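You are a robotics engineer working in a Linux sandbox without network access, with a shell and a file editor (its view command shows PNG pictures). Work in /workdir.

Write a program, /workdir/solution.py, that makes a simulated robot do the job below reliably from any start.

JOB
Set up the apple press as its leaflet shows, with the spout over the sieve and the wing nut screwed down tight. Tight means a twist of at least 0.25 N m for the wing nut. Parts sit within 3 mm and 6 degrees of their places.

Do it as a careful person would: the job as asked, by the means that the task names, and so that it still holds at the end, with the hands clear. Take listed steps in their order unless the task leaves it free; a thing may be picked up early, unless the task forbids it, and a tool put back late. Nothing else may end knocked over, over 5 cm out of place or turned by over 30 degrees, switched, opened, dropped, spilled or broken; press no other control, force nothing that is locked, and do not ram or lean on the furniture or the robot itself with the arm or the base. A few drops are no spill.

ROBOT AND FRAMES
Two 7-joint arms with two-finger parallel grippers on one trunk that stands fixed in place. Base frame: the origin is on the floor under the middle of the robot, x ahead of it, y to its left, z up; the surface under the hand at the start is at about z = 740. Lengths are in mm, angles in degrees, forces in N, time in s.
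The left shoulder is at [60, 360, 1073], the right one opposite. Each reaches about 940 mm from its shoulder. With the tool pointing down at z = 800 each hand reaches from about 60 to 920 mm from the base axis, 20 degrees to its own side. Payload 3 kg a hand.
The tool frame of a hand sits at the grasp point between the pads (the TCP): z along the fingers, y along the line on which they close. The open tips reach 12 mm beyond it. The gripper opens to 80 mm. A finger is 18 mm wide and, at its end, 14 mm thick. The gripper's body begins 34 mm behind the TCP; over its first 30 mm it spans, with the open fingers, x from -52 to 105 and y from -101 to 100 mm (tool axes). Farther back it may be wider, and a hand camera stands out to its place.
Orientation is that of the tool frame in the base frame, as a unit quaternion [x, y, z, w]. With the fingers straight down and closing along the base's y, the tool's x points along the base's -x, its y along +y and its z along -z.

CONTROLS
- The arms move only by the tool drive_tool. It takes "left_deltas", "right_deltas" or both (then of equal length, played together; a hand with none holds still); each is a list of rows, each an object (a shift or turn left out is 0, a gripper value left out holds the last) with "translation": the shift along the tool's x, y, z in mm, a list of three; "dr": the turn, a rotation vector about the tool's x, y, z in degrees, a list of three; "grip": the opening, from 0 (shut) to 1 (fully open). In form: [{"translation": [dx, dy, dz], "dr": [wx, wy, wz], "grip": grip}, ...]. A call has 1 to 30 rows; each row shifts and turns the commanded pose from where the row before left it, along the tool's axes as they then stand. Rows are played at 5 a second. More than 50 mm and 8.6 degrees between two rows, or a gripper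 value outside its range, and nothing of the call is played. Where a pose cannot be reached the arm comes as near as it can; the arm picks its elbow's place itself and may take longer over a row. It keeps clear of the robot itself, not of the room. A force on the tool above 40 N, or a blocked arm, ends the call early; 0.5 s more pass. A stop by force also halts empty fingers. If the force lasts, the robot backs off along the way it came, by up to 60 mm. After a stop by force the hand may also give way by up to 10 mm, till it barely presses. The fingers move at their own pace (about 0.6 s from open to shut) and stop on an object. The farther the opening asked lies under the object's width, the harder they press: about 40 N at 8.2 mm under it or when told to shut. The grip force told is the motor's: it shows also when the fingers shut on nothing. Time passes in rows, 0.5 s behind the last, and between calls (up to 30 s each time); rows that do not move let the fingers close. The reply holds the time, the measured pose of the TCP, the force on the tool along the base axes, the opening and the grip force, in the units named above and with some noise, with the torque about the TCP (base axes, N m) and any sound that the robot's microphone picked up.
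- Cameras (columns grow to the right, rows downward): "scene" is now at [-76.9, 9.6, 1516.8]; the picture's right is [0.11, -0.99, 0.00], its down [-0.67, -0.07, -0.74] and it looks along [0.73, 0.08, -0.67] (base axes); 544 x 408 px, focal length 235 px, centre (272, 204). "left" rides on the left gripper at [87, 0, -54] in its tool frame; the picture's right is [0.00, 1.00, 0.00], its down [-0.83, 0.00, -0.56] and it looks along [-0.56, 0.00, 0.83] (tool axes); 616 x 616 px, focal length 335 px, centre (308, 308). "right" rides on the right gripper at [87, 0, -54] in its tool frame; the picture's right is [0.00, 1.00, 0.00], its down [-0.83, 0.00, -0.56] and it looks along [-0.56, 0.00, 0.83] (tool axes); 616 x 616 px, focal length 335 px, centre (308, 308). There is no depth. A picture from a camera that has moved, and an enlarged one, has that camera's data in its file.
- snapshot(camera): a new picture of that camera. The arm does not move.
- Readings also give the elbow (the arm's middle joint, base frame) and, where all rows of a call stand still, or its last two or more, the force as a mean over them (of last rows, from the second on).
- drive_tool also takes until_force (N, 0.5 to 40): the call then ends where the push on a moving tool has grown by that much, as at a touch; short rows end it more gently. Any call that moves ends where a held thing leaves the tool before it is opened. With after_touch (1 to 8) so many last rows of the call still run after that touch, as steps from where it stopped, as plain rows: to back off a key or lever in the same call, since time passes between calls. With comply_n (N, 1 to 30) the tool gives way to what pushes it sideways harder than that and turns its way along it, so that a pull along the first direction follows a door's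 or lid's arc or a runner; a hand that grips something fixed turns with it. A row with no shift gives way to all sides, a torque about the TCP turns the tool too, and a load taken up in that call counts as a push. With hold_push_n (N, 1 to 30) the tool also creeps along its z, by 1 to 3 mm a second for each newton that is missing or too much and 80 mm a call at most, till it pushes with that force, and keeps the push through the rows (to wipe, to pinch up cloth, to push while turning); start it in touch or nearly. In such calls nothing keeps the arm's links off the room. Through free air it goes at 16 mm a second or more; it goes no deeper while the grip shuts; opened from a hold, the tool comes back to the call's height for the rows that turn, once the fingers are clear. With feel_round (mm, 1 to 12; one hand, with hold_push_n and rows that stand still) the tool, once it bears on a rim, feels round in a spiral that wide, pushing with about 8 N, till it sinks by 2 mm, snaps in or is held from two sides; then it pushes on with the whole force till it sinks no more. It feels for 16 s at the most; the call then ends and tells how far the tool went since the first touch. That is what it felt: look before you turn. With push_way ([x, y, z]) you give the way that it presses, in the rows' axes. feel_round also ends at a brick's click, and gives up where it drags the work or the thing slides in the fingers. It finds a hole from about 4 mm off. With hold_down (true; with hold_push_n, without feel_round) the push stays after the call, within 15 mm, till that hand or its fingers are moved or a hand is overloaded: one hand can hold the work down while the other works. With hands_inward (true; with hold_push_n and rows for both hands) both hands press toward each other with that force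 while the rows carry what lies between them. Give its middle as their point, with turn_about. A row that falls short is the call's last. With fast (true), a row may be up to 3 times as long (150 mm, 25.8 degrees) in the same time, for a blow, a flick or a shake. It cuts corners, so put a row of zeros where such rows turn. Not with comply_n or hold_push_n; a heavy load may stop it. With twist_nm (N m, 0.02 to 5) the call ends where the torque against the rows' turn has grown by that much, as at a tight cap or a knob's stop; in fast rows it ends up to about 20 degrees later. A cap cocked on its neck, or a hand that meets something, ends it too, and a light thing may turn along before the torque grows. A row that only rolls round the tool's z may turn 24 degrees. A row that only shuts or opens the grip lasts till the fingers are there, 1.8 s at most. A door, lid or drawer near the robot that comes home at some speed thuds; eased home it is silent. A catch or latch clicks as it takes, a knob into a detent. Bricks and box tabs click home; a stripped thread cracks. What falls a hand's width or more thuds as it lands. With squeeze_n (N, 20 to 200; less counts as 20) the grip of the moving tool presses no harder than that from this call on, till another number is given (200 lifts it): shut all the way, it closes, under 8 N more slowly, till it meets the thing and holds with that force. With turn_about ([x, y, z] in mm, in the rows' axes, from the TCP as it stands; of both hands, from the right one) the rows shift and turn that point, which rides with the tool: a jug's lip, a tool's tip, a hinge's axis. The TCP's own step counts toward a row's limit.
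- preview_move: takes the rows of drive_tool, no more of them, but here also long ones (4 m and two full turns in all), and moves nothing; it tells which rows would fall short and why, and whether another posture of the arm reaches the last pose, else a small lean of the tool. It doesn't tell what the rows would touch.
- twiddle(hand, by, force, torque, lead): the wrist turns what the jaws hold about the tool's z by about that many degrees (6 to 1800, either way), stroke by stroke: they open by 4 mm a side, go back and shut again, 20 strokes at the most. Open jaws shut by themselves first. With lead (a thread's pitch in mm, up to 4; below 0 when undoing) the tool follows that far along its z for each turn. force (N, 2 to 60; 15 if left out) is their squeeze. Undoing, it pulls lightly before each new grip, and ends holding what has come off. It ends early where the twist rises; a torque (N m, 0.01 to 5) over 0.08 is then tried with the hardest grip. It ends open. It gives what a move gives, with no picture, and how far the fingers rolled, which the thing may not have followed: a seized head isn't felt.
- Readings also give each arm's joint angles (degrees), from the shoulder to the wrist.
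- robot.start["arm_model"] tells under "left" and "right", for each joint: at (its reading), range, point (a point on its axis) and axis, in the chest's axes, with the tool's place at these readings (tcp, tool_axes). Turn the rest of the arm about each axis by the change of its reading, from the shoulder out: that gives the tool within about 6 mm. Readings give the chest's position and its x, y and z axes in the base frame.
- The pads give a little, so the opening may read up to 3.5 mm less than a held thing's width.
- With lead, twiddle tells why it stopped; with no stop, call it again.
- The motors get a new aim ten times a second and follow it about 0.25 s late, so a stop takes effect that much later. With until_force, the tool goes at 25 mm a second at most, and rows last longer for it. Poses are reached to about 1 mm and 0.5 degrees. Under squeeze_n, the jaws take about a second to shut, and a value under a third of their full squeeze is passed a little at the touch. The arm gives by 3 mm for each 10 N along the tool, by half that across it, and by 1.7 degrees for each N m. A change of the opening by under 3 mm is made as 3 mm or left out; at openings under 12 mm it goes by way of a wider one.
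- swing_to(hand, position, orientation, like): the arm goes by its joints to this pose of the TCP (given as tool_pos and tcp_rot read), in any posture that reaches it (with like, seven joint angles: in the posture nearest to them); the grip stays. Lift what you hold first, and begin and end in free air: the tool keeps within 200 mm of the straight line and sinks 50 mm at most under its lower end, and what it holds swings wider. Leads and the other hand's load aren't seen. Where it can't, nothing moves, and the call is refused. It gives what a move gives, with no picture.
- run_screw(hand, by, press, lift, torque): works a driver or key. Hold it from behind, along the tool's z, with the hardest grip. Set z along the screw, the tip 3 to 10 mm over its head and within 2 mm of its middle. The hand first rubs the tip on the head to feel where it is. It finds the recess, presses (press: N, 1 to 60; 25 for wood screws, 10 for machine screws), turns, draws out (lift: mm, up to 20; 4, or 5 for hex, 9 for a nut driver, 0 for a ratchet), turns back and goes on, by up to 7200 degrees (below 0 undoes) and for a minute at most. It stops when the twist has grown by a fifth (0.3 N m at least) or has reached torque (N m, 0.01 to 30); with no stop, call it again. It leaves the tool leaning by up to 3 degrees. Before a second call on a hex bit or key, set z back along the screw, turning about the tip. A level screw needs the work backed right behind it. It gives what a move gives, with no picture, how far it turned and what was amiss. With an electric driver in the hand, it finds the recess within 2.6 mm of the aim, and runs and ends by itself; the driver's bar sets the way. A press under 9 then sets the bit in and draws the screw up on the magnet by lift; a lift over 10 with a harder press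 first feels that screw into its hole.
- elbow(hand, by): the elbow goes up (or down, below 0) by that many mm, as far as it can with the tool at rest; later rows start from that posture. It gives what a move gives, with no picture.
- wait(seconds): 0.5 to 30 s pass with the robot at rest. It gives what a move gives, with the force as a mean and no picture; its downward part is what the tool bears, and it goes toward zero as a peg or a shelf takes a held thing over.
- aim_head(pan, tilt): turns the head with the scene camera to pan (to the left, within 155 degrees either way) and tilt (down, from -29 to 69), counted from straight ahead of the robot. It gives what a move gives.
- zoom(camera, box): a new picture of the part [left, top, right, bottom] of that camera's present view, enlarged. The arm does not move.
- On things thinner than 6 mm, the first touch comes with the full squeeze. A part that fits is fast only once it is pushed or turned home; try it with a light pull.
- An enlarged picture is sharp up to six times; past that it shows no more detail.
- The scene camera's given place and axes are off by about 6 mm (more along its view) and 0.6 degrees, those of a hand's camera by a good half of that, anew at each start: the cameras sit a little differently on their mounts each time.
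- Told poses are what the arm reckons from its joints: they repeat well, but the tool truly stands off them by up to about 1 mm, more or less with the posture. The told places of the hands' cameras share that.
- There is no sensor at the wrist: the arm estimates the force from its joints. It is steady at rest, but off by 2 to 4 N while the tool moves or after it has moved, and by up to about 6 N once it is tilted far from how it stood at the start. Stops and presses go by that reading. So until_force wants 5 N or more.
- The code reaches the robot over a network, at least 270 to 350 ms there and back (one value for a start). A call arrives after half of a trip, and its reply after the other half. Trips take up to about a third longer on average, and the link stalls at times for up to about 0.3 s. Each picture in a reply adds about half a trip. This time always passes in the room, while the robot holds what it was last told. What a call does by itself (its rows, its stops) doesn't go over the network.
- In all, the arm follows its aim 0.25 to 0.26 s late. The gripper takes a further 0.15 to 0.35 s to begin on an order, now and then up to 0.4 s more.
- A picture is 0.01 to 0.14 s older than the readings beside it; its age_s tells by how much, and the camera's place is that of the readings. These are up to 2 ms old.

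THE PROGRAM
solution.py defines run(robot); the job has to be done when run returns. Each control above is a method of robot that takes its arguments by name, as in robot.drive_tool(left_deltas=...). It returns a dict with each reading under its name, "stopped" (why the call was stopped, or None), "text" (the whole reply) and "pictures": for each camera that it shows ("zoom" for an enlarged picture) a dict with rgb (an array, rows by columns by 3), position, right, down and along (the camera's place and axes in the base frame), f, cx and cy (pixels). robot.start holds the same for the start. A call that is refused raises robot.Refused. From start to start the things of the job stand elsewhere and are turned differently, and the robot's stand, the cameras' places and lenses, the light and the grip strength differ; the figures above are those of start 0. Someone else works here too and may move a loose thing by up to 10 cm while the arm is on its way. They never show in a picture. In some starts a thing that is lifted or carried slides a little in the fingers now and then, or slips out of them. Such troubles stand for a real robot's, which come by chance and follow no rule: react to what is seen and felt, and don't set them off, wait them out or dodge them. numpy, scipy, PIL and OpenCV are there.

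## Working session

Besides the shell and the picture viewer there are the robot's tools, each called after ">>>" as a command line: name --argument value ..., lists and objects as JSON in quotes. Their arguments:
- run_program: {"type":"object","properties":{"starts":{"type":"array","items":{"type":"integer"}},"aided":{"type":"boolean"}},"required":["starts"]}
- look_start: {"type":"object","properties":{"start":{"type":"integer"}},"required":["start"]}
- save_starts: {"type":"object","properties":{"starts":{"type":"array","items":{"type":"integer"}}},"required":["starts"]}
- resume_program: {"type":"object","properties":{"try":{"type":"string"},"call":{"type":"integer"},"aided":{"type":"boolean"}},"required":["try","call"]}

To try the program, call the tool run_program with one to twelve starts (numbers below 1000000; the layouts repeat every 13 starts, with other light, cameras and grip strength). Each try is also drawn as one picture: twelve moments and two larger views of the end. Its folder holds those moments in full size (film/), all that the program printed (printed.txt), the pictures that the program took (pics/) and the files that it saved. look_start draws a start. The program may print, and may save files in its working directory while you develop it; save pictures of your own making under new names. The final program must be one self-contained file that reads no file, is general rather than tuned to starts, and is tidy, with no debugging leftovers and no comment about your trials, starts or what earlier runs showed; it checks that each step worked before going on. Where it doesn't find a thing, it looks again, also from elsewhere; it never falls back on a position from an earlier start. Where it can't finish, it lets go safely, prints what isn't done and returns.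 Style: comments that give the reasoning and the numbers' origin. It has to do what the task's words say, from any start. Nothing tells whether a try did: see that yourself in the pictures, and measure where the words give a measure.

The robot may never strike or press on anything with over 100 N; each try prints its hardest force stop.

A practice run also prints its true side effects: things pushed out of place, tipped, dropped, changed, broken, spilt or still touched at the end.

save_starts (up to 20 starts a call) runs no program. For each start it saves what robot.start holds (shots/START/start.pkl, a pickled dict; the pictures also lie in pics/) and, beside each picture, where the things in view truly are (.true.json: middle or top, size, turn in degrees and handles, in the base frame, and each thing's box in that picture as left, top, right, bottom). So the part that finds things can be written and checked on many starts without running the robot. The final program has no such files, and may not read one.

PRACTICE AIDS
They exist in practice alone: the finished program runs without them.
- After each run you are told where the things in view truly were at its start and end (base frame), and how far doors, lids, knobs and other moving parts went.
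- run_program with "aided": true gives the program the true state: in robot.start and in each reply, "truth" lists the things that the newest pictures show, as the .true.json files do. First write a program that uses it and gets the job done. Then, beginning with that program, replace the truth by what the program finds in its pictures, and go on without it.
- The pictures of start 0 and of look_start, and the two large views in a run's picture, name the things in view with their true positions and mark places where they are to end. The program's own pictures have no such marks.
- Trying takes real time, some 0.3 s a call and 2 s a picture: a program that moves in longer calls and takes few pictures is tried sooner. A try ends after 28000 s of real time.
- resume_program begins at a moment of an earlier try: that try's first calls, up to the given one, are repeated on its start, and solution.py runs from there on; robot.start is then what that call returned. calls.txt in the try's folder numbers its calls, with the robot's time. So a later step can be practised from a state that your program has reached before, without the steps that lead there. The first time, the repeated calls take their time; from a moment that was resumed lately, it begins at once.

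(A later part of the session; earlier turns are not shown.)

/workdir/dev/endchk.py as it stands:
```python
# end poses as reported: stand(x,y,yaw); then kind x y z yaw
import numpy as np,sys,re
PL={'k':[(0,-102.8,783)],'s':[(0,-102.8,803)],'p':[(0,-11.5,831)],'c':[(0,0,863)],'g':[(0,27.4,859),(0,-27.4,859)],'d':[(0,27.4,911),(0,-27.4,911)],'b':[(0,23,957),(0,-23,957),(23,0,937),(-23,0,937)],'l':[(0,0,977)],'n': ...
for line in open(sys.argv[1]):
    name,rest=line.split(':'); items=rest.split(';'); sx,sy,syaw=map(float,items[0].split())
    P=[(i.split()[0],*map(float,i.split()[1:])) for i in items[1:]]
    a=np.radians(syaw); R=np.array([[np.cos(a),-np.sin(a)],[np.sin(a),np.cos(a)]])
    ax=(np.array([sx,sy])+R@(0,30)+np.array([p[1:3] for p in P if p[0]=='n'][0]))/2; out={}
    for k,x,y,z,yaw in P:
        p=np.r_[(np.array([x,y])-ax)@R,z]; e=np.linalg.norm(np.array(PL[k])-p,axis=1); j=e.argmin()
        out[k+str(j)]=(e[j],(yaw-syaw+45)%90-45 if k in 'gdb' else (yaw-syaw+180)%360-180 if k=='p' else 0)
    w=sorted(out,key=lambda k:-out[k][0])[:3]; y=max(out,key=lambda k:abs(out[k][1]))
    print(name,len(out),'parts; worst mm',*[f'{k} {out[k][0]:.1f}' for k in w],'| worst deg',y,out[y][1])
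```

>>> run_program --starts '[1012,1013,1014,1015,1016,1017,1018,1019,1020,1021,1022,1023]'

```text
start 1012: the program ran to its end; ended at 1838 s after 734 calls; force stops 0; side effects: none; picture: runs/072_start1012/film.png
truly, at the start (base frame, mm): press stand middle [666.0, 90.0, 873.0], turned -90.0 degrees; juice beaker middle [525.0, 244.0, 765.0], turned 20.0 degrees; juice sieve middle [522.0, 375.0, 753.0], turned 129.0 degrees; drip pan middle [698.0, 300.0, 751.0], turned -82.0 degrees; slatted cage middle [706.0, -125.0, 780.0], turned -15.0 degrees; apple pulp bag middle [644.0, 475.0, 776.0], turned -91.0 degrees; half-moon board middle [647.0, -287.0, 756.0], turned -83.0 degrees; apple pulp bag middle [860.0, 468.0, 776.0], turned 163.0 degrees; half-moon board middle [731.0, -343.0, 756.0], turned 86.0 degrees; pressing block middle [513.0, -66.0, 750.0], turned -106.0 degrees; pressing block middle [504.0, -192.0, 750.0], turned -168.0 degrees; pressing block middle [461.0, -282.0, 750.0], turned 85.0 degrees; pressing block middle [579.0, -383.0, 750.0], turned -10.0 degrees; pressure plate middle [545.0, -278.0, 750.0], turned -150.0 degrees; wing nut middle [505.0, 486.0, 755.0], turned -101.0 degrees
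truly, at the end (base frame, mm): press stand middle [666.0, 90.0, 873.0], turned -90.0 degrees; juice beaker middle [593.0, 89.0, 783.0], turned -10.0 degrees; juice sieve middle [592.0, 89.0, 803.0], turned -116.0 degrees; drip pan middle [684.0, 89.0, 831.0], turned -91.0 degrees; slatted cage middle [696.0, 89.0, 863.0], turned -36.0 degrees; apple pulp bag middle [723.0, 88.0, 859.0], turned -90.0 degrees; half-moon board middle [724.0, 88.0, 911.0], turned -90.0 degrees; apple pulp bag middle [668.0, 90.0, 859.0], turned 89.0 degrees; half-moon board middle [668.0, 88.0, 911.0], turned 90.0 degrees; pressing block middle [718.0, 90.0, 957.0], turned -91.0 degrees; pressing block middle [696.0, 66.0, 937.0], turned 0.0 degrees; pressing block middle [672.0, 90.0, 957.0], turned 90.0 degrees; pressing block middle [697.0, 111.0, 937.0], turned 180.0 degrees; pressure plate middle [695.0, 89.0, 977.0], turned -131.0 degrees; wing nut middle [696.0, 89.0, 1007.0], turned -109.0 degrees
Looking again: the fingers met something on their way to a sieve.
Looking again: a pulp bag slipped out of the fingers.
Looking again: a pulp bag is wedged askew between the fingers, and would spring aside.
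The press is set up and the nut is tight.

start 1013: the program ran to its end; ended at 1508 s after 561 calls; force stops 0; side effects: none; picture: runs/072_start1013/film.png
truly, at the start (base frame, mm): press stand middle [641.0, -30.0, 873.0], turned 94.0 degrees; juice beaker middle [517.0, 218.0, 765.0], turned 31.0 degrees; juice sieve middle [756.0, 347.0, 753.0], turned -83.0 degrees; drip pan middle [798.0, 210.0, 751.0], turned 91.0 degrees; slatted cage middle [756.0, -214.0, 780.0], turned -4.0 degrees; apple pulp bag middle [632.0, 215.0, 776.0], turned 75.0 degrees; half-moon board middle [662.0, -442.0, 756.0], turned -162.0 degrees; apple pulp bag middle [817.0, 465.0, 776.0], turned -146.0 degrees; half-moon board middle [867.0, -362.0, 756.0], turned 79.0 degrees; pressing block middle [639.0, -236.0, 750.0], turned 99.0 degrees; pressing block middle [468.0, -21.0, 750.0], turned 103.0 degrees; pressing block middle [517.0, -188.0, 750.0], turned 111.0 degrees; pressing block middle [580.0, -289.0, 750.0], turned -80.0 degrees; pressure plate middle [460.0, -478.0, 750.0], turned -121.0 degrees; wing nut middle [620.0, 411.0, 755.0], turned -160.0 degrees
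truly, at the end (base frame, mm): press stand middle [640.0, -30.0, 873.0], turned 94.0 degrees; juice beaker middle [714.0, -24.0, 783.0], turned 114.0 degrees; juice sieve middle [714.0, -23.0, 803.0], turned 131.0 degrees; drip pan middle [622.0, -31.0, 831.0], turned 94.0 degrees; slatted cage middle [611.0, -32.0, 863.0], turned 40.0 degrees; apple pulp bag middle [584.0, -34.0, 859.0], turned 93.0 degrees; half-moon board middle [638.0, -30.0, 911.0], turned -85.0 degrees; apple pulp bag middle [638.0, -29.0, 859.0], turned -84.0 degrees; half-moon board middle [584.0, -35.0, 911.0], turned 94.0 degrees; pressing block middle [609.0, -9.0, 937.0], turned 5.0 degrees; pressing block middle [634.0, -30.0, 957.0], turned 95.0 degrees; pressing block middle [589.0, -35.0, 957.0], turned -85.0 degrees; pressing block middle [613.0, -55.0, 937.0], turned -176.0 degrees; pressure plate middle [610.0, -33.0, 977.0], turned -41.0 degrees; wing nut middle [611.0, -32.0, 1007.0], turned -97.0 degrees
Looking again: a drip pan slipped out of the fingers.
The press is set up and the nut is tight.

start 1014: the program ran to its end; ended at 1474 s after 544 calls; force stops 0; side effects: none; picture: runs/072_start1014/film.png
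truly, at the start (base frame, mm): press stand middle [657.0, 27.0, 873.0], turned -89.0 degrees; juice beaker middle [592.0, 168.0, 765.0], turned -175.0 degrees; juice sieve middle [576.0, 280.0, 753.0], turned -87.0 degrees; drip pan middle [747.0, 256.0, 751.0], turned 79.0 degrees; slatted cage middle [761.0, -158.0, 780.0], turned -16.0 degrees; apple pulp bag middle [638.0, 513.0, 776.0], turned -144.0 degrees; half-moon board middle [703.0, -326.0, 756.0], turned -89.0 degrees; apple pulp bag middle [833.0, 457.0, 776.0], turned -78.0 degrees; half-moon board middle [902.0, -286.0, 756.0], turned 115.0 degrees; pressing block middle [506.0, -28.0, 750.0], turned 89.0 degrees; pressing block middle [853.0, -28.0, 750.0], turned -32.0 degrees; pressing block middle [581.0, -236.0, 750.0], turned -11.0 degrees; pressing block middle [921.0, -165.0, 750.0], turned 107.0 degrees; pressure plate middle [615.0, -357.0, 750.0], turned 101.0 degrees; wing nut middle [520.0, 455.0, 755.0], turned 87.0 degrees
truly, at the end (base frame, mm): press stand middle [657.0, 27.0, 873.0], turned -89.0 degrees; juice beaker middle [585.0, 26.0, 783.0], turned 173.0 degrees; juice sieve middle [585.0, 26.0, 803.0], turned -70.0 degrees; drip pan middle [676.0, 28.0, 831.0], turned -88.0 degrees; slatted cage middle [688.0, 28.0, 863.0], turned -179.0 degrees; apple pulp bag middle [661.0, 27.0, 859.0], turned 91.0 degrees; half-moon board middle [660.0, 27.0, 911.0], turned 92.0 degrees; apple pulp bag middle [715.0, 30.0, 859.0], turned -89.0 degrees; half-moon board middle [715.0, 29.0, 911.0], turned -89.0 degrees; pressing block middle [689.0, 5.0, 937.0], turned 2.0 degrees; pressing block middle [710.0, 28.0, 957.0], turned 91.0 degrees; pressing block middle [687.0, 51.0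, 937.0], turned -178.0 degrees; pressing block middle [665.0, 27.0, 957.0], turned 92.0 degrees; pressure plate middle [688.0, 27.0, 977.0], turned 133.0 degrees; wing nut middle [687.0, 27.0, 1007.0], turned 127.0 degrees
Looking again: the fingers met something on their way to a beaker.
The press is set up and the nut is tight.

start 1015: the program ran to its end; ended at 1144 s after 448 calls; force stops 0; side effects: none; picture: runs/072_start1015/film.png
truly, at the start (base frame, mm): press stand middle [580.0, 90.0, 873.0], turned -96.0 degrees; juice beaker middle [794.0, 202.0, 765.0], turned -84.0 degrees; juice sieve middle [496.0, 487.0, 753.0], turned 29.0 degrees; drip pan middle [645.0, 324.0, 751.0], turned -91.0 degrees; slatted cage middle [839.0, -210.0, 780.0], turned -39.0 degrees; apple pulp bag middle [623.0, 565.0, 776.0], turned -42.0 degrees; half-moon board middle [593.0, -390.0, 756.0], turned -63.0 degrees; apple pulp bag middle [803.0, 570.0, 776.0], turned -120.0 degrees; half-moon board middle [797.0, 91.0, 756.0], turned -14.0 degrees; pressing block middle [494.0, -323.0, 750.0], turned -95.0 degrees; pressing block middle [534.0, -109.0, 750.0], turned -27.0 degrees; pressing block middle [604.0, -188.0, 750.0], turned 92.0 degrees; pressing block middle [689.0, -96.0, 750.0], turned 50.0 degrees; pressure plate middle [485.0, -204.0, 750.0], turned 6.0 degrees; wing nut middle [475.0, 273.0, 755.0], turned -128.0 degrees
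truly, at the end (base frame, mm): press stand middle [580.0, 90.0, 873.0], turned -96.0 degrees; juice beaker middle [508.0, 98.0, 783.0], turned -75.0 degrees; juice sieve middle [508.0, 98.0, 803.0], turned -113.0 degrees; drip pan middle [598.0, 87.0, 831.0], turned -96.0 degrees; slatted cage middle [610.0, 87.0, 863.0], turned -24.0 degrees; apple pulp bag middle [583.0, 90.0, 859.0], turned 84.0 degrees; half-moon board middle [582.0, 90.0, 911.0], turned 84.0 degrees; apple pulp bag middle [637.0, 85.0, 859.0], turned -96.0 degrees; half-moon board middle [638.0, 84.0, 911.0], turned -96.0 degrees; pressing block middle [587.0, 89.0, 957.0], turned -97.0 degrees; pressing block middle [614.0, 110.0, 937.0], turned 174.0 degrees; pressing block middle [608.0, 63.0, 937.0], turned 172.0 degrees; pressing block middle [634.0, 84.0, 957.0], turned 83.0 degrees; pressure plate middle [611.0, 87.0, 977.0], turned 42.0 degrees; wing nut middle [610.0, 87.0, 1007.0], turned 175.0 degrees
The press is set up and the nut is tight.

start 1016: the program ran to its end; ended at 1278 s after 496 calls; force stops 0; side effects: none; picture: runs/072_start1016/film.png
truly, at the start (base frame, mm): press stand middle [594.0, 8.0, 873.0], turned -92.0 degrees; juice beaker middle [496.0, 167.0, 765.0], turned -99.0 degrees; juice sieve middle [536.0, 293.0, 753.0], turned -80.0 degrees; drip pan middle [678.0, 229.0, 751.0], turned -91.0 degrees; slatted cage middle [747.0, -192.0, 780.0], turned -64.0 degrees; apple pulp bag middle [674.0, 384.0, 776.0], turned -72.0 degrees; half-moon board middle [746.0, -500.0, 756.0], turned 62.0 degrees; apple pulp bag middle [823.0, 362.0, 776.0], turned -76.0 degrees; half-moon board middle [681.0, -344.0, 756.0], turned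 -164.0 degrees; pressing block middle [552.0, -148.0, 750.0], turned 180.0 degrees; pressing block middle [510.0, -394.0, 750.0], turned -27.0 degrees; pressing block middle [522.0, -237.0, 750.0], turned 51.0 degrees; pressing block middle [553.0, -316.0, 750.0], turned 6.0 degrees; pressure plate middle [556.0, -523.0, 750.0], turned 84.0 degrees; wing nut middle [513.0, 447.0, 755.0], turned 115.0 degrees
truly, at the end (base frame, mm): press stand middle [594.0, 8.0, 873.0], turned -92.0 degrees; juice beaker middle [521.0, 10.0, 783.0], turned -145.0 degrees; juice sieve middle [521.0, 10.0, 803.0], turned -121.0 degrees; drip pan middle [612.0, 7.0, 831.0], turned -92.0 degrees; slatted cage middle [624.0, 7.0, 863.0], turned 124.0 degrees; apple pulp bag middle [596.0, 8.0, 859.0], turned 89.0 degrees; half-moon board middle [596.0, 7.0, 911.0], turned 88.0 degrees; apple pulp bag middle [652.0, 6.0, 859.0], turned -90.0 degrees; half-moon board middle [651.0, 6.0, 911.0], turned -91.0 degrees; pressing block middle [601.0, 8.0, 957.0], turned -91.0 degrees; pressing block middle [624.0, -16.0, 937.0], turned 179.0 degrees; pressing block middle [647.0, 6.0, 957.0], turned 89.0 degrees; pressing block middle [624.0, 30.0, 937.0], turned 179.0 degrees; pressure plate middle [624.0, 7.0, 977.0], turned 128.0 degrees; wing nut middle [624.0, 7.0, 1007.0], turned 92.0 degrees
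Looking again: the fingers met something on their way to a sieve.
The press is set up and the nut is tight.

start 1017: the program ran to its end; ended at 1381 s after 533 calls; force stops 0; side effects: none; picture: runs/072_start1017/film.png
truly, at the start (base frame, mm): press stand middle [625.0, 120.0, 873.0], turned 90.0 degrees; juice beaker middle [536.0, 307.0, 765.0], turned 79.0 degrees; juice sieve middle [540.0, 445.0, 753.0], turned -80.0 degrees; drip pan middle [698.0, 354.0, 751.0], turned -97.0 degrees; slatted cage middle [783.0, -52.0, 780.0], turned -93.0 degrees; apple pulp bag middle [736.0, 544.0, 776.0], turned -94.0 degrees; half-moon board middle [659.0, -282.0, 756.0], turned 3.0 degrees; apple pulp bag middle [923.0, 422.0, 776.0], turned -98.0 degrees; half-moon board middle [836.0, 156.0, 756.0], turned 29.0 degrees; pressing block middle [685.0, -194.0, 750.0], turned 54.0 degrees; pressing block middle [674.0, -85.0, 750.0], turned -113.0 degrees; pressing block middle [853.0, -183.0, 750.0], turned -44.0 degrees; pressing block middle [758.0, -363.0, 750.0], turned 8.0 degrees; pressure plate middle [577.0, -182.0, 750.0], turned -132.0 degrees; wing nut middle [645.0, 561.0, 755.0], turned 150.0 degrees
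truly, at the end (base frame, mm): press stand middle [625.0, 120.0, 873.0], turned 90.0 degrees; juice beaker middle [699.0, 120.0, 783.0], turned 109.0 degrees; juice sieve middle [698.0, 120.0, 803.0], turned -64.0 degrees; drip pan middle [607.0, 119.0, 831.0], turned 91.0 degrees; slatted cage middle [597.0, 119.0, 863.0], turned 144.0 degrees; apple pulp bag middle [623.0, 121.0, 859.0], turned -89.0 degrees; half-moon board middle [623.0, 120.0, 911.0], turned -89.0 degrees; apple pulp bag middle [568.0, 118.0, 859.0], turned 89.0 degrees; half-moon board middle [569.0, 120.0, 911.0], turned 90.0 degrees; pressing block middle [596.0, 96.0, 937.0], turned -179.0 degrees; pressing block middle [619.0, 119.0, 957.0], turned -89.0 degrees; pressing block middle [596.0, 144.0, 937.0], turned 0.0 degrees; pressing block middle [573.0, 120.0, 957.0], turned 91.0 degrees; pressure plate middle [595.0, 119.0, 977.0], turned -102.0 degrees; wing nut middle [595.0, 120.0, 1007.0], turned 109.0 degrees
Looking again: the fingers met something on their way to a pulp bag.
The press is set up and the nut is tight.

start 1018: the program ran to its end; ended at 1727 s after 657 calls; force stops 0; side effects: none; picture: runs/072_start1018/film.png
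truly, at the start (base frame, mm): press stand middle [655.0, 90.0, 873.0], turned -90.0 degrees; juice beaker middle [564.0, 260.0, 765.0], turned 38.0 degrees; juice sieve middle [564.0, 358.0, 753.0], turned 175.0 degrees; drip pan middle [723.0, 329.0, 751.0], turned -94.0 degrees; slatted cage middle [742.0, -99.0, 780.0], turned -96.0 degrees; apple pulp bag middle [682.0, 553.0, 776.0], turned -127.0 degrees; half-moon board middle [703.0, -240.0, 756.0], turned 134.0 degrees; apple pulp bag middle [896.0, 482.0, 776.0], turned -177.0 degrees; half-moon board middle [828.0, -296.0, 756.0], turned -77.0 degrees; pressing block middle [577.0, -49.0, 750.0], turned -8.0 degrees; pressing block middle [815.0, 38.0, 750.0], turned -83.0 degrees; pressing block middle [565.0, -158.0, 750.0], turned -51.0 degrees; pressing block middle [555.0, -341.0, 750.0], turned 125.0 degrees; pressure plate middle [706.0, -352.0, 750.0], turned -90.0 degrees; wing nut middle [563.0, 514.0, 755.0], turned -130.0 degrees
truly, at the end (base frame, mm): press stand middle [655.0, 90.0, 873.0], turned -90.0 degrees; juice beaker middle [582.0, 90.0, 783.0], turned 53.0 degrees; juice sieve middle [582.0, 90.0, 803.0], turned 176.0 degrees; drip pan middle [674.0, 90.0, 831.0], turned -90.0 degrees; slatted cage middle [685.0, 90.0, 863.0], turned -54.0 degrees; apple pulp bag middle [657.0, 90.0, 859.0], turned 90.0 degrees; half-moon board middle [657.0, 89.0, 911.0], turned 90.0 degrees; apple pulp bag middle [714.0, 90.0, 859.0], turned -91.0 degrees; half-moon board middle [713.0, 89.0, 911.0], turned -90.0 degrees; pressing block middle [708.0, 89.0, 957.0], turned 89.0 degrees; pressing block middle [662.0, 89.0, 957.0], turned -91.0 degrees; pressing block middle [686.0, 67.0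, 937.0], turned 179.0 degrees; pressing block middle [686.0, 112.0, 937.0], turned -1.0 degrees; pressure plate middle [685.0, 89.0, 977.0], turned -46.0 degrees; wing nut middle [685.0, 90.0, 1007.0], turned -104.0 degrees
Looking again: a drip pan has slid too far in the fingers.
Looking again: a pulp bag is wedged askew between the fingers, and would spring aside.
The press is set up and the nut is tight.

start 1019: the program ran to its end; ended at 1881 s after 774 calls; force stops 0; side effects: none; picture: runs/072_start1019/film.png
truly, at the start (base frame, mm): press stand middle [648.0, 49.0, 873.0], turned -105.0 degrees; juice beaker middle [560.0, 249.0, 765.0], turned -120.0 degrees; juice sieve middle [596.0, 530.0, 753.0], turned -169.0 degrees; drip pan middle [752.0, 266.0, 751.0], turned -90.0 degrees; slatted cage middle [879.0, -17.0, 780.0], turned 169.0 degrees; apple pulp bag middle [575.0, 361.0, 776.0], turned -117.0 degrees; half-moon board middle [903.0, -246.0, 756.0], turned -54.0 degrees; apple pulp bag middle [738.0, 452.0, 776.0], turned -29.0 degrees; half-moon board middle [751.0, -228.0, 756.0], turned 83.0 degrees; pressing block middle [652.0, -145.0, 750.0], turned -23.0 degrees; pressing block middle [624.0, -291.0, 750.0], turned 16.0 degrees; pressing block middle [543.0, -160.0, 750.0], turned 20.0 degrees; pressing block middle [833.0, -385.0, 750.0], turned -114.0 degrees; pressure plate middle [611.0, -405.0, 750.0], turned -39.0 degrees; wing nut middle [880.0, 437.0, 755.0], turned 64.0 degrees
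truly, at the end (base frame, mm): press stand middle [648.0, 49.0, 873.0], turned -105.0 degrees; juice beaker middle [578.0, 69.0, 783.0], turned -128.0 degrees; juice sieve middle [578.0, 69.0, 803.0], turned 161.0 degrees; drip pan middle [667.0, 46.0, 831.0], turned -111.0 degrees; slatted cage middle [677.0, 41.0, 863.0], turned 111.0 degrees; apple pulp bag middle [651.0, 49.0, 859.0], turned 75.0 degrees; half-moon board middle [704.0, 35.0, 911.0], turned -105.0 degrees; apple pulp bag middle [703.0, 33.0, 859.0], turned -106.0 degrees; half-moon board middle [650.0, 47.0, 911.0], turned 75.0 degrees; pressing block middle [655.0, 47.0, 957.0], turned -105.0 degrees; pressing block middle [684.0, 64.0, 937.0], turned 166.0 degrees; pressing block middle [672.0, 19.0, 937.0], turned 165.0 degrees; pressing block middle [699.0, 35.0, 957.0], turned -105.0 degrees; pressure plate middle [677.0, 40.0, 977.0], turned -8.0 degrees; wing nut middle [677.0, 41.0, 1007.0], turned -88.0 degrees
Looking again: the fingers did not close on a beaker as they should.
Looking again: a half-moon board slipped out of the fingers.
Looking again: a block slipped out of the fingers.
The press is set up and the nut is tight.

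start 1020: the program ran to its end; ended at 1457 s after 528 calls; force stops 0; side effects: none; picture: runs/072_start1020/film.png
truly, at the start (base frame, mm): press stand middle [595.0, 104.0, 873.0], turned -88.0 degrees; juice beaker middle [516.0, 264.0, 765.0], turned -101.0 degrees; juice sieve middle [827.0, 326.0, 753.0], turned 124.0 degrees; drip pan middle [666.0, 341.0, 751.0], turned -99.0 degrees; slatted cage middle [740.0, -86.0, 780.0], turned -166.0 degrees; apple pulp bag middle [717.0, 511.0, 776.0], turned 134.0 degrees; half-moon board middle [637.0, -245.0, 756.0], turned -95.0 degrees; apple pulp bag middle [958.0, 343.0, 776.0], turned 2.0 degrees; half-moon board middle [696.0, -429.0, 756.0], turned -147.0 degrees; pressing block middle [790.0, 81.0, 750.0], turned -24.0 degrees; pressing block middle [533.0, -253.0, 750.0], turned -166.0 degrees; pressing block middle [620.0, -111.0, 750.0], turned -69.0 degrees; pressing block middle [759.0, -255.0, 750.0], turned 169.0 degrees; pressure plate middle [513.0, -346.0, 750.0], turned 137.0 degrees; wing nut middle [526.0, 383.0, 755.0], turned -83.0 degrees
truly, at the end (base frame, mm): press stand middle [595.0, 104.0, 873.0], turned -88.0 degrees; juice beaker middle [523.0, 102.0, 783.0], turned -130.0 degrees; juice sieve middle [523.0, 102.0, 803.0], turned 125.0 degrees; drip pan middle [614.0, 106.0, 831.0], turned -88.0 degrees; slatted cage middle [625.0, 106.0, 863.0], turned -16.0 degrees; apple pulp bag middle [598.0, 104.0, 859.0], turned 91.0 degrees; half-moon board middle [598.0, 104.0, 911.0], turned 91.0 degrees; apple pulp bag middle [653.0, 107.0, 859.0], turned -88.0 degrees; half-moon board middle [653.0, 105.0, 911.0], turned -89.0 degrees; pressing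 block middle [603.0, 104.0, 957.0], turned 91.0 degrees; pressing block middle [626.0, 128.0, 937.0], turned 2.0 degrees; pressing block middle [649.0, 105.0, 957.0], turned -89.0 degrees; pressing block middle [626.0, 82.0, 937.0], turned -178.0 degrees; pressure plate middle [626.0, 105.0, 977.0], turned -102.0 degrees; wing nut middle [625.0, 105.0, 1007.0], turned -72.0 degrees
Looking again: the fingers did not close on a cage as they should.
The press is set up and the nut is tight.

start 1021: the program ran to its end; ended at 1675 s after 660 calls; force stops 0; side effects: none; picture: runs/072_start1021/film.png
truly, at the start (base frame, mm): press stand middle [606.0, 54.0, 873.0], turned -91.0 degrees; juice beaker middle [515.0, 220.0, 765.0], turned -60.0 degrees; juice sieve middle [542.0, 338.0, 753.0], turned 28.0 degrees; drip pan middle [696.0, 268.0, 751.0], turned 164.0 degrees; slatted cage middle [757.0, -142.0, 780.0], turned -26.0 degrees; apple pulp bag middle [600.0, 532.0, 776.0], turned 110.0 degrees; half-moon board middle [596.0, -216.0, 756.0], turned 82.0 degrees; apple pulp bag middle [805.0, 498.0, 776.0], turned 78.0 degrees; half-moon board middle [735.0, -295.0, 756.0], turned -1.0 degrees; pressing block middle [823.0, 34.0, 750.0], turned 6.0 degrees; pressing block middle [507.0, -129.0, 750.0], turned 1.0 degrees; pressing block middle [510.0, -231.0, 750.0], turned 69.0 degrees; pressing block middle [612.0, -451.0, 750.0], turned 123.0 degrees; pressure plate middle [488.0, -348.0, 750.0], turned 0.0 degrees; wing nut middle [460.0, 396.0, 755.0], turned 96.0 degrees
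truly, at the end (base frame, mm): press stand middle [606.0, 54.0, 873.0], turned -91.0 degrees; juice beaker middle [533.0, 55.0, 783.0], turned -91.0 degrees; juice sieve middle [534.0, 55.0, 803.0], turned -93.0 degrees; drip pan middle [624.0, 54.0, 831.0], turned -92.0 degrees; slatted cage middle [636.0, 54.0, 863.0], turned -1.0 degrees; apple pulp bag middle [663.0, 53.0, 859.0], turned -91.0 degrees; half-moon board middle [608.0, 54.0, 911.0], turned 89.0 degrees; apple pulp bag middle [609.0, 54.0, 859.0], turned 89.0 degrees; half-moon board middle [663.0, 52.0, 911.0], turned -91.0 degrees; pressing block middle [613.0, 55.0, 957.0], turned 89.0 degrees; pressing block middle [659.0, 54.0, 957.0], turned 89.0 degrees; pressing block middle [637.0, 76.0, 937.0], turned 179.0 degrees; pressing block middle [635.0, 30.0, 937.0], turned -1.0 degrees; pressure plate middle [636.0, 53.0, 977.0], turned 104.0 degrees; wing nut middle [636.0, 53.0, 1007.0], turned 99.0 degrees
solution.py:666: RuntimeWarning: Mean of empty slice.
  return np.mean([view.shows(kind.colour, points)[view.sees(points)].mean() for view in views])
  ret = ret.dtype.type(ret / rcount)
Looking again: a pulp bag slipped out of the fingers.
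Looking again: a pulp bag slipped out of the fingers.
Looking again: a half-moon board slipped out of the fingers.
The press is set up and the nut is tight.

start 1022: the program ran to its end; ended at 1198 s after 466 calls; force stops 0; side effects: none; picture: runs/072_start1022/film.png
truly, at the start (base frame, mm): press stand middle [619.0, 42.0, 873.0], turned -91.0 degrees; juice beaker middle [621.0, 210.0, 765.0], turned -100.0 degrees; juice sieve middle [530.0, 240.0, 753.0], turned 0.0 degrees; drip pan middle [837.0, 258.0, 751.0], turned 78.0 degrees; slatted cage middle [850.0, -63.0, 780.0], turned -73.0 degrees; apple pulp bag middle [674.0, 330.0, 776.0], turned -108.0 degrees; half-moon board middle [687.0, -252.0, 756.0], turned -94.0 degrees; apple pulp bag middle [871.0, 443.0, 776.0], turned 109.0 degrees; half-moon board middle [877.0, -290.0, 756.0], turned 126.0 degrees; pressing block middle [571.0, -106.0, 750.0], turned -90.0 degrees; pressing block middle [593.0, -480.0, 750.0], turned 63.0 degrees; pressing block middle [590.0, -366.0, 750.0], turned 81.0 degrees; pressing block middle [547.0, -223.0, 750.0], turned 78.0 degrees; pressure plate middle [733.0, -458.0, 750.0], turned -62.0 degrees; wing nut middle [581.0, 504.0, 755.0], turned -2.0 degrees
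truly, at the end (base frame, mm): press stand middle [619.0, 42.0, 873.0], turned -91.0 degrees; juice beaker middle [547.0, 43.0, 783.0], turned -87.0 degrees; juice sieve middle [547.0, 42.0, 803.0], turned 29.0 degrees; drip pan middle [637.0, 42.0, 831.0], turned -91.0 degrees; slatted cage middle [650.0, 40.0, 863.0], turned -145.0 degrees; apple pulp bag middle [622.0, 41.0, 859.0], turned 88.0 degrees; half-moon board middle [622.0, 41.0, 911.0], turned 88.0 degrees; apple pulp bag middle [675.0, 40.0, 859.0], turned -92.0 degrees; half-moon board middle [677.0, 41.0, 911.0], turned -92.0 degrees; pressing block middle [672.0, 40.0, 957.0], turned 88.0 degrees; pressing block middle [626.0, 42.0, 957.0], turned 88.0 degrees; pressing block middle [651.0, 64.0, 937.0], turned 178.0 degrees; pressure plate middle [649.0, 41.0, 977.0], turned -33.0 degrees; wing nut middle [649.0, 41.0, 1007.0], turned -77.0 degrees
The press is set up and the nut is tight.

start 1023: the program ran to its end; ended at 1402 s after 545 calls; force stops 0; side effects: none; picture: runs/072_start1023/film.png
truly, at the start (base frame, mm): press stand middle [594.0, 63.0, 873.0], turned -96.0 degrees; juice beaker middle [555.0, 370.0, 765.0], turned -180.0 degrees; juice sieve middle [481.0, 217.0, 753.0], turned 142.0 degrees; drip pan middle [694.0, 269.0, 751.0], turned -91.0 degrees; slatted cage middle [755.0, -123.0, 780.0], turned 84.0 degrees; apple pulp bag middle [638.0, 501.0, 776.0], turned 148.0 degrees; half-moon board middle [639.0, -340.0, 756.0], turned -87.0 degrees; apple pulp bag middle [769.0, 431.0, 776.0], turned 112.0 degrees; half-moon board middle [842.0, -261.0, 756.0], turned 34.0 degrees; pressing block middle [613.0, -239.0, 750.0], turned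 153.0 degrees; pressing block middle [720.0, -459.0, 750.0], turned -155.0 degrees; pressing block middle [635.0, -110.0, 750.0], turned -84.0 degrees; pressing block middle [527.0, -148.0, 750.0], turned 156.0 degrees; pressure plate middle [553.0, -343.0, 750.0], turned -93.0 degrees; wing nut middle [530.0, 495.0, 755.0], turned -84.0 degrees
truly, at the end (base frame, mm): press stand middle [594.0, 63.0, 873.0], turned -96.0 degrees; juice beaker middle [522.0, 71.0, 783.0], turned 57.0 degrees; juice sieve middle [522.0, 71.0, 803.0], turned 76.0 degrees; drip pan middle [612.0, 61.0, 831.0], turned -95.0 degrees; slatted cage middle [625.0, 60.0, 863.0], turned -78.0 degrees; apple pulp bag middle [597.0, 62.0, 859.0], turned 83.0 degrees; half-moon board middle [598.0, 62.0, 911.0], turned 84.0 degrees; apple pulp bag middle [652.0, 57.0, 859.0], turned -96.0 degrees; half-moon board middle [652.0, 56.0, 911.0], turned -96.0 degrees; pressing block middle [628.0, 83.0, 937.0], turned -6.0 degrees; pressing block middle [648.0, 57.0, 957.0], turned -97.0 degrees; pressing block middle [602.0, 62.0, 957.0], turned -96.0 degrees; pressing block middle [622.0, 37.0, 937.0], turned -6.0 degrees; pressure plate middle [625.0, 59.0, 977.0], turned -54.0 degrees; wing nut middle [624.0, 60.0, 1007.0], turned -118.0 degrees
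Looking again: a beaker slipped out of the fingers.
The press is set up and the nut is tight.
```

```bash
cd /workdir && cat > /tmp/e72.txt <<'E'
1012:666 90 -90;k 593 89 783 0;s 592 89 803 0;p 684 89 831 -91;c 696 89 863 0;g 723 88 859 -90;d 724 88 911 -90;g 668 90 859 89;d 668 88 911 90;b 718 90 957 -91;b 696 66 937 0;b 672 90 957 90;b 697 111 937 180;l 695 89 977 0;n 696 89 1007 0
1013:640 -30 94;k 714 -24 783 0;s 714 -23 803 0;p 622 -31 831 94;c 611 -32 863 0;g 584 -34 859 93;d 638 -30 911 -85;g 638 -29 859 -84;d 584 -35 911 94;b 609 -9 937 5;b 634 -30 957 95;b 589 -35 957 -85;b 613 -55 937 -176;l 610 -33 977 0;n 611 -32 1007 0
1014:657 27 -89;k 585 26 783 0;s 585 26 803 0;p 676 28 831 -88;c 688 28 863 0;g 661 27 859 91;d 660 27 911 92;g 715 30 859 -89;d 715 29 911 -89;b 689 5 937 2;b 710 28 957 91;b 687 51 937 -178;b 665 27 957 92;l 688 27 977 0;n 687 27 1007 0
1015:580 90 -96;k 508 98 783 0;s 508 98 803 0;p 598 87 831 -96;c 610 87 863 0;g 583 90 859 84;d 582 90 911 84;g 637 85 859 -96;d 638 84 911 -96;b 587 89 957 -97;b 614 110 937 174;b 608 63 937 172;b 634 84 957 83;l 611 87 977 0;n 610 87 1007 0
1016:594 8 -92;k 521 10 783 0;s 521 10 803 0;p 612 7 831 -92;c 624 7 863 0;g 596 8 859 89;d 596 7 911 88;g 652 6 859 -90;d 651 6 911 -91;b 601 8 957 -91;b 624 -16 937 179;b 647 6 957 89;b 624 30 937 179;l 624 7 977 0;n 624 7 1007 0
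1017:625 120 90;k 699 120 783 0;s 698 120 803 0;p 607 119 831 91;c 597 119 863 0;g 623 121 859 -89;d 623 120 911 -89;g 568 118 859 89;d 569 120 911 90;b 596 96 937 -179;b 619 119 957 -89;b 596 144 937 0;b 573 120 957 91;l 595 119 977 0;n 595 120 1007 0
1018:655 90 -90;k 582 90 783 0;s 582 90 803 0;p 674 90 831 -90;c 685 90 863 0;g 657 90 859 90;d 657 89 911 90;g 714 90 859 -91;d 713 89 911 -90;b 708 89 957 89;b 662 89 957 -91;b 686 67 937 179;b 686 112 937 -1;l 685 89 977 0;n 685 90 1007 0
1019:648 49 -105;k 578 69 783 0;s 578 69 803 0;p 667 46 831 -111;c 677 41 863 0;g 651 49 859 75;d 704 35 911 -105;g 703 33 859 -106;d 650 47 911 75;b 655 47 957 -105;b 684 64 937 166;b 672 19 937 165;b 699 35 957 -105;l 677 40 977 0;n 677 41 1007 0
1020:595 104 -88;k 523 102 783 0;s 523 102 803 0;p 614 106 831 -88;c 625 106 863 0;g 598 104 859 91;d 598 104 911 91;g 653 107 859 -88;d 653 105 911 -89;b 603 104 957 91;b 626 128 937 2;b 649 105 957 -89;b 626 82 937 -178;l 626 105 977 0;n 625 105 1007 0
1021:606 54 -91;k 533 55 783 0;s 534 55 803 0;p 624 54 831 -92;c 636 54 863 0;g 663 53 859 -91;d 608 54 911 89;g 609 54 859 89;d 663 52 911 -91;b 613 55 957 89;b 659 54 957 89;b 637 76 937 179;b 635 30 937 -1;l 636 53 977 0;n 636 53 1007 0
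1022:619 42 -91;k 547 43 783 0;s 547 42 803 0;p 637 42 831 -91;c 650 40 863 0;g 622 41 859 88;d 622 41 911 88;g 675 40 859 -92;d 677 41 911 -92;b 672 40 957 88;b 626 42 957 88;b 651 64 937 178;l 649 41 977 0;n 649 41 1007 0
1023:594 63 -96;k 522 71 783 0;s 522 71 803 0;p 612 61 831 -95;c 625 60 863 0;g 597 62 859 83;d 598 62 911 84;g 652 57 859 -96;d 652 56 911 -96;b 628 83 937 -6;b 648 57 957 -97;b 602 62 957 -96;b 622 37 937 -6;l 625 59 977 0;n 624 60 1007 0
E
python3 dev/endchk.py /tmp/e72.txt; ls runs/072_start1019/pics | wc -l; ls runs/072_start1019/pics | grep png | tr '\n' ' ' | cut -c1-2500; cat runs/072_start1019/pics/$(ls runs/072_start1019/pics | grep json | sed -n 30p); cat dev/t_end.py
```

```text
1012 14 parts; worst mm b3 1.8 d0 1.6 d1 1.6 | worst deg p0 -1.0
1013 14 parts; worst mm s0 2.1 b0 1.9 d0 1.3 | worst deg g1 2.0
1014 14 parts; worst mm g0 2.3 b2 1.8 g1 1.4 | worst deg p0 1.0
1015 14 parts; worst mm b3 1.7 b0 1.3 p0 1.2 | worst deg b2 -2.0
1016 14 parts; worst mm d1 1.1 b2 0.8 b3 0.8 | worst deg g0 2.0
1017 14 parts; worst mm c0 2.2 g0 2.0 b3 1.4 | worst deg p0 1.0
1018 14 parts; worst mm g0 1.6 b3 1.4 d0 1.2 | worst deg g0 -1.0
1019 14 parts; worst mm p0 2.2 d1 1.3 k0 1.3 | worst deg p0 -6.0
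1020 14 parts; worst mm b3 1.8 p0 1.5 b0 1.3 | worst deg g1 -1.0
1021 14 parts; worst mm b1 1.4 b0 1.2 d0 0.9 | worst deg p0 -1.0
1022 13 parts; worst mm b3 1.6 c0 1.6 g0 1.6 | worst deg g1 -1.0
1023 14 parts; worst mm b3 1.7 d1 1.6 l0 1.4 | worst deg p0 1.0
464
000_left.png 000_right.png 000_scene.png 005_left.png 008_left.png 011_left.png 013_left.png 017_right.png 020_right.png 023_right.png 025_right.png 029_zoom.png 033_zoom.png 037_zoom.png 040_zoom.png 047_zoom.png 051_zoom.png 055_zoom.png 058_zoom.png 065_left.png 074_left.png 076_left.png 079_left.png 083_left.png 087_zoom.png 090_zoom.png 094_zoom.png 099_zoom.png 102_left.png 104_left.png 108_left.png 110_left.png 114_right.png 116_right.png 118_right.png 121_right.png 127_zoom.png 130_zoom.png 133_zoom.png 138_zoom.png 142_left.png 146_left.png 149_left.png 150_left.png 153_left.png 158_left.png 162_left.png 166_left.png 170_left.png 171_left.png 173_left.png 178_left.png 181_left.png 185_left.png 188_left.png 189_left.png 192_left.png 199_left.png 204_left.png 208_left.png 214_left.png 220_left.png 224_left.png 228_left.png 233_left.png 237_left.png 243_left.png 248_right.png 252_right.png 255_right.png 256_right.png 258_right.png 264_right.png 267_left.png 272_left.png 276_left.png 277_left.png 279_left.png 285_left.png 288_zoom.png 291_zoom.png 294_zoom.png 298_zoom.png 303_left.png 307_left.png 311_left.png 312_left.png 314_left.png 320_left.png 323_zoom.png 326_zoom.png 329_zoom.png 333_zoom.png 338_right.png 342_right.png 345_right.png 346_right.png 348_right.png 354_right.png 358_right.png 362_right.png 367_right.png 371_right.png 378_left.png 383_left.png 388_left.png 390_left.png 392_left.png 395_left.png 398_zoom.png 401_zoom.png 405_zoom.png 409_zoom.png 411_left.png 413_left.png 415_left.png 417_left.png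 422_right.png 424_right.png 426_right.png 428_right.png 433_zoom.png 436_zoom.png 439_zoom.png 443_zoom.png 447_left.png 451_left.png 454_left.png 455_left.png 457_left.png 462_left.png 467_right.png 471_right.png 474_right.png 475_right.png 477_right.png 482_right.png 484_right.png 488_right.png 490_right.png 496_right.png 498_right.png 502_right.png 504_right.png 509_right.png 513_right.png 517_right.png 520_right.png 522_right.png 524_right.png 529_right.png 533_right.png 537_right.png 540_right.png 541_right.png 543_right.png 549_right.png 552_right.png 556_right.png 561_right.png 563_right.png 565_right.png 567_right.png 571_zoom.png 575_zoom.png 578_zoom.png 581_zoom.png 584_left.png 586_left.png 588_left.png 590_left.png 594_right.png 596_right.png 599_right.png 601_right.png 606_zoom.png 609_zoom.png 612_zoom.png 616_zoom.png 621_right.png 625_right.png 628_right.png 629_right.png 631_right.png 637_right.png 641_right.png 645_right
{"position": [587.0, 149.8, 1173.1], "right": [0.2584, 0.9661, 0.0035], "down": [0.9329, -0.2505, 0.2588], "along": [0.2509, -0.0636, -0.966], "f": 334.8, "cx": 308.0, "cy": 308.0, "age_s": 0.128}from common import *
PL={'beaker':[(0,-102.8)],'sieve':[(0,-102.8)],'pan':[(0,-10.5)],'cage':[(0,0)],'bag':[(0,27.2),(0,-27.2)],'board':[(0,27.3),(0,-27.3)],'block':[(0,23),(0,-23),(23,0),(-23,0)],'plate':[(0,0)],'nut':[(0,0)]}
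for pat in sys.argv[1:]:
  for run in sorted(glob.glob(f'/workdir/runs/{pat}*')):
    fs=sorted(glob.glob(run+'/fits/*_truth.pkl')); seen={}
    for f in fs[-12:]:
        tr=pickle.load(open(f,'rb'))
        for t in tr:
            n=NAMES.get(t['name'])
            if n=='stand': st=t
    S=flat_pose(*st['centre'],st['yaw'])@shift(0,30); out={}
    for f in fs[-3:]:
        for t in pickle.load(open(f,'rb')):
            n=NAMES.get(t['name'])
            if n in PL:
                p=apply(inv(S),t['centre'])[:2]; k=np.argmin(norm(np.array(PL[n])-p)); d=p-PL[n][k]
                out[n+str(k)]=(norm(d),wrap(t['yaw']-st['yaw'],90) if n in('pan','bag','board','block') else 0)
    w=sorted(out,key=lambda k:-out[k][0])[:3]; y=max(out,key=lambda k:abs(out[k][1]))
    print(run[14:],len(out),*[f'{k} {out[k][0]:.1f}' for k in w],'| yaw',y,out[y][1])
```

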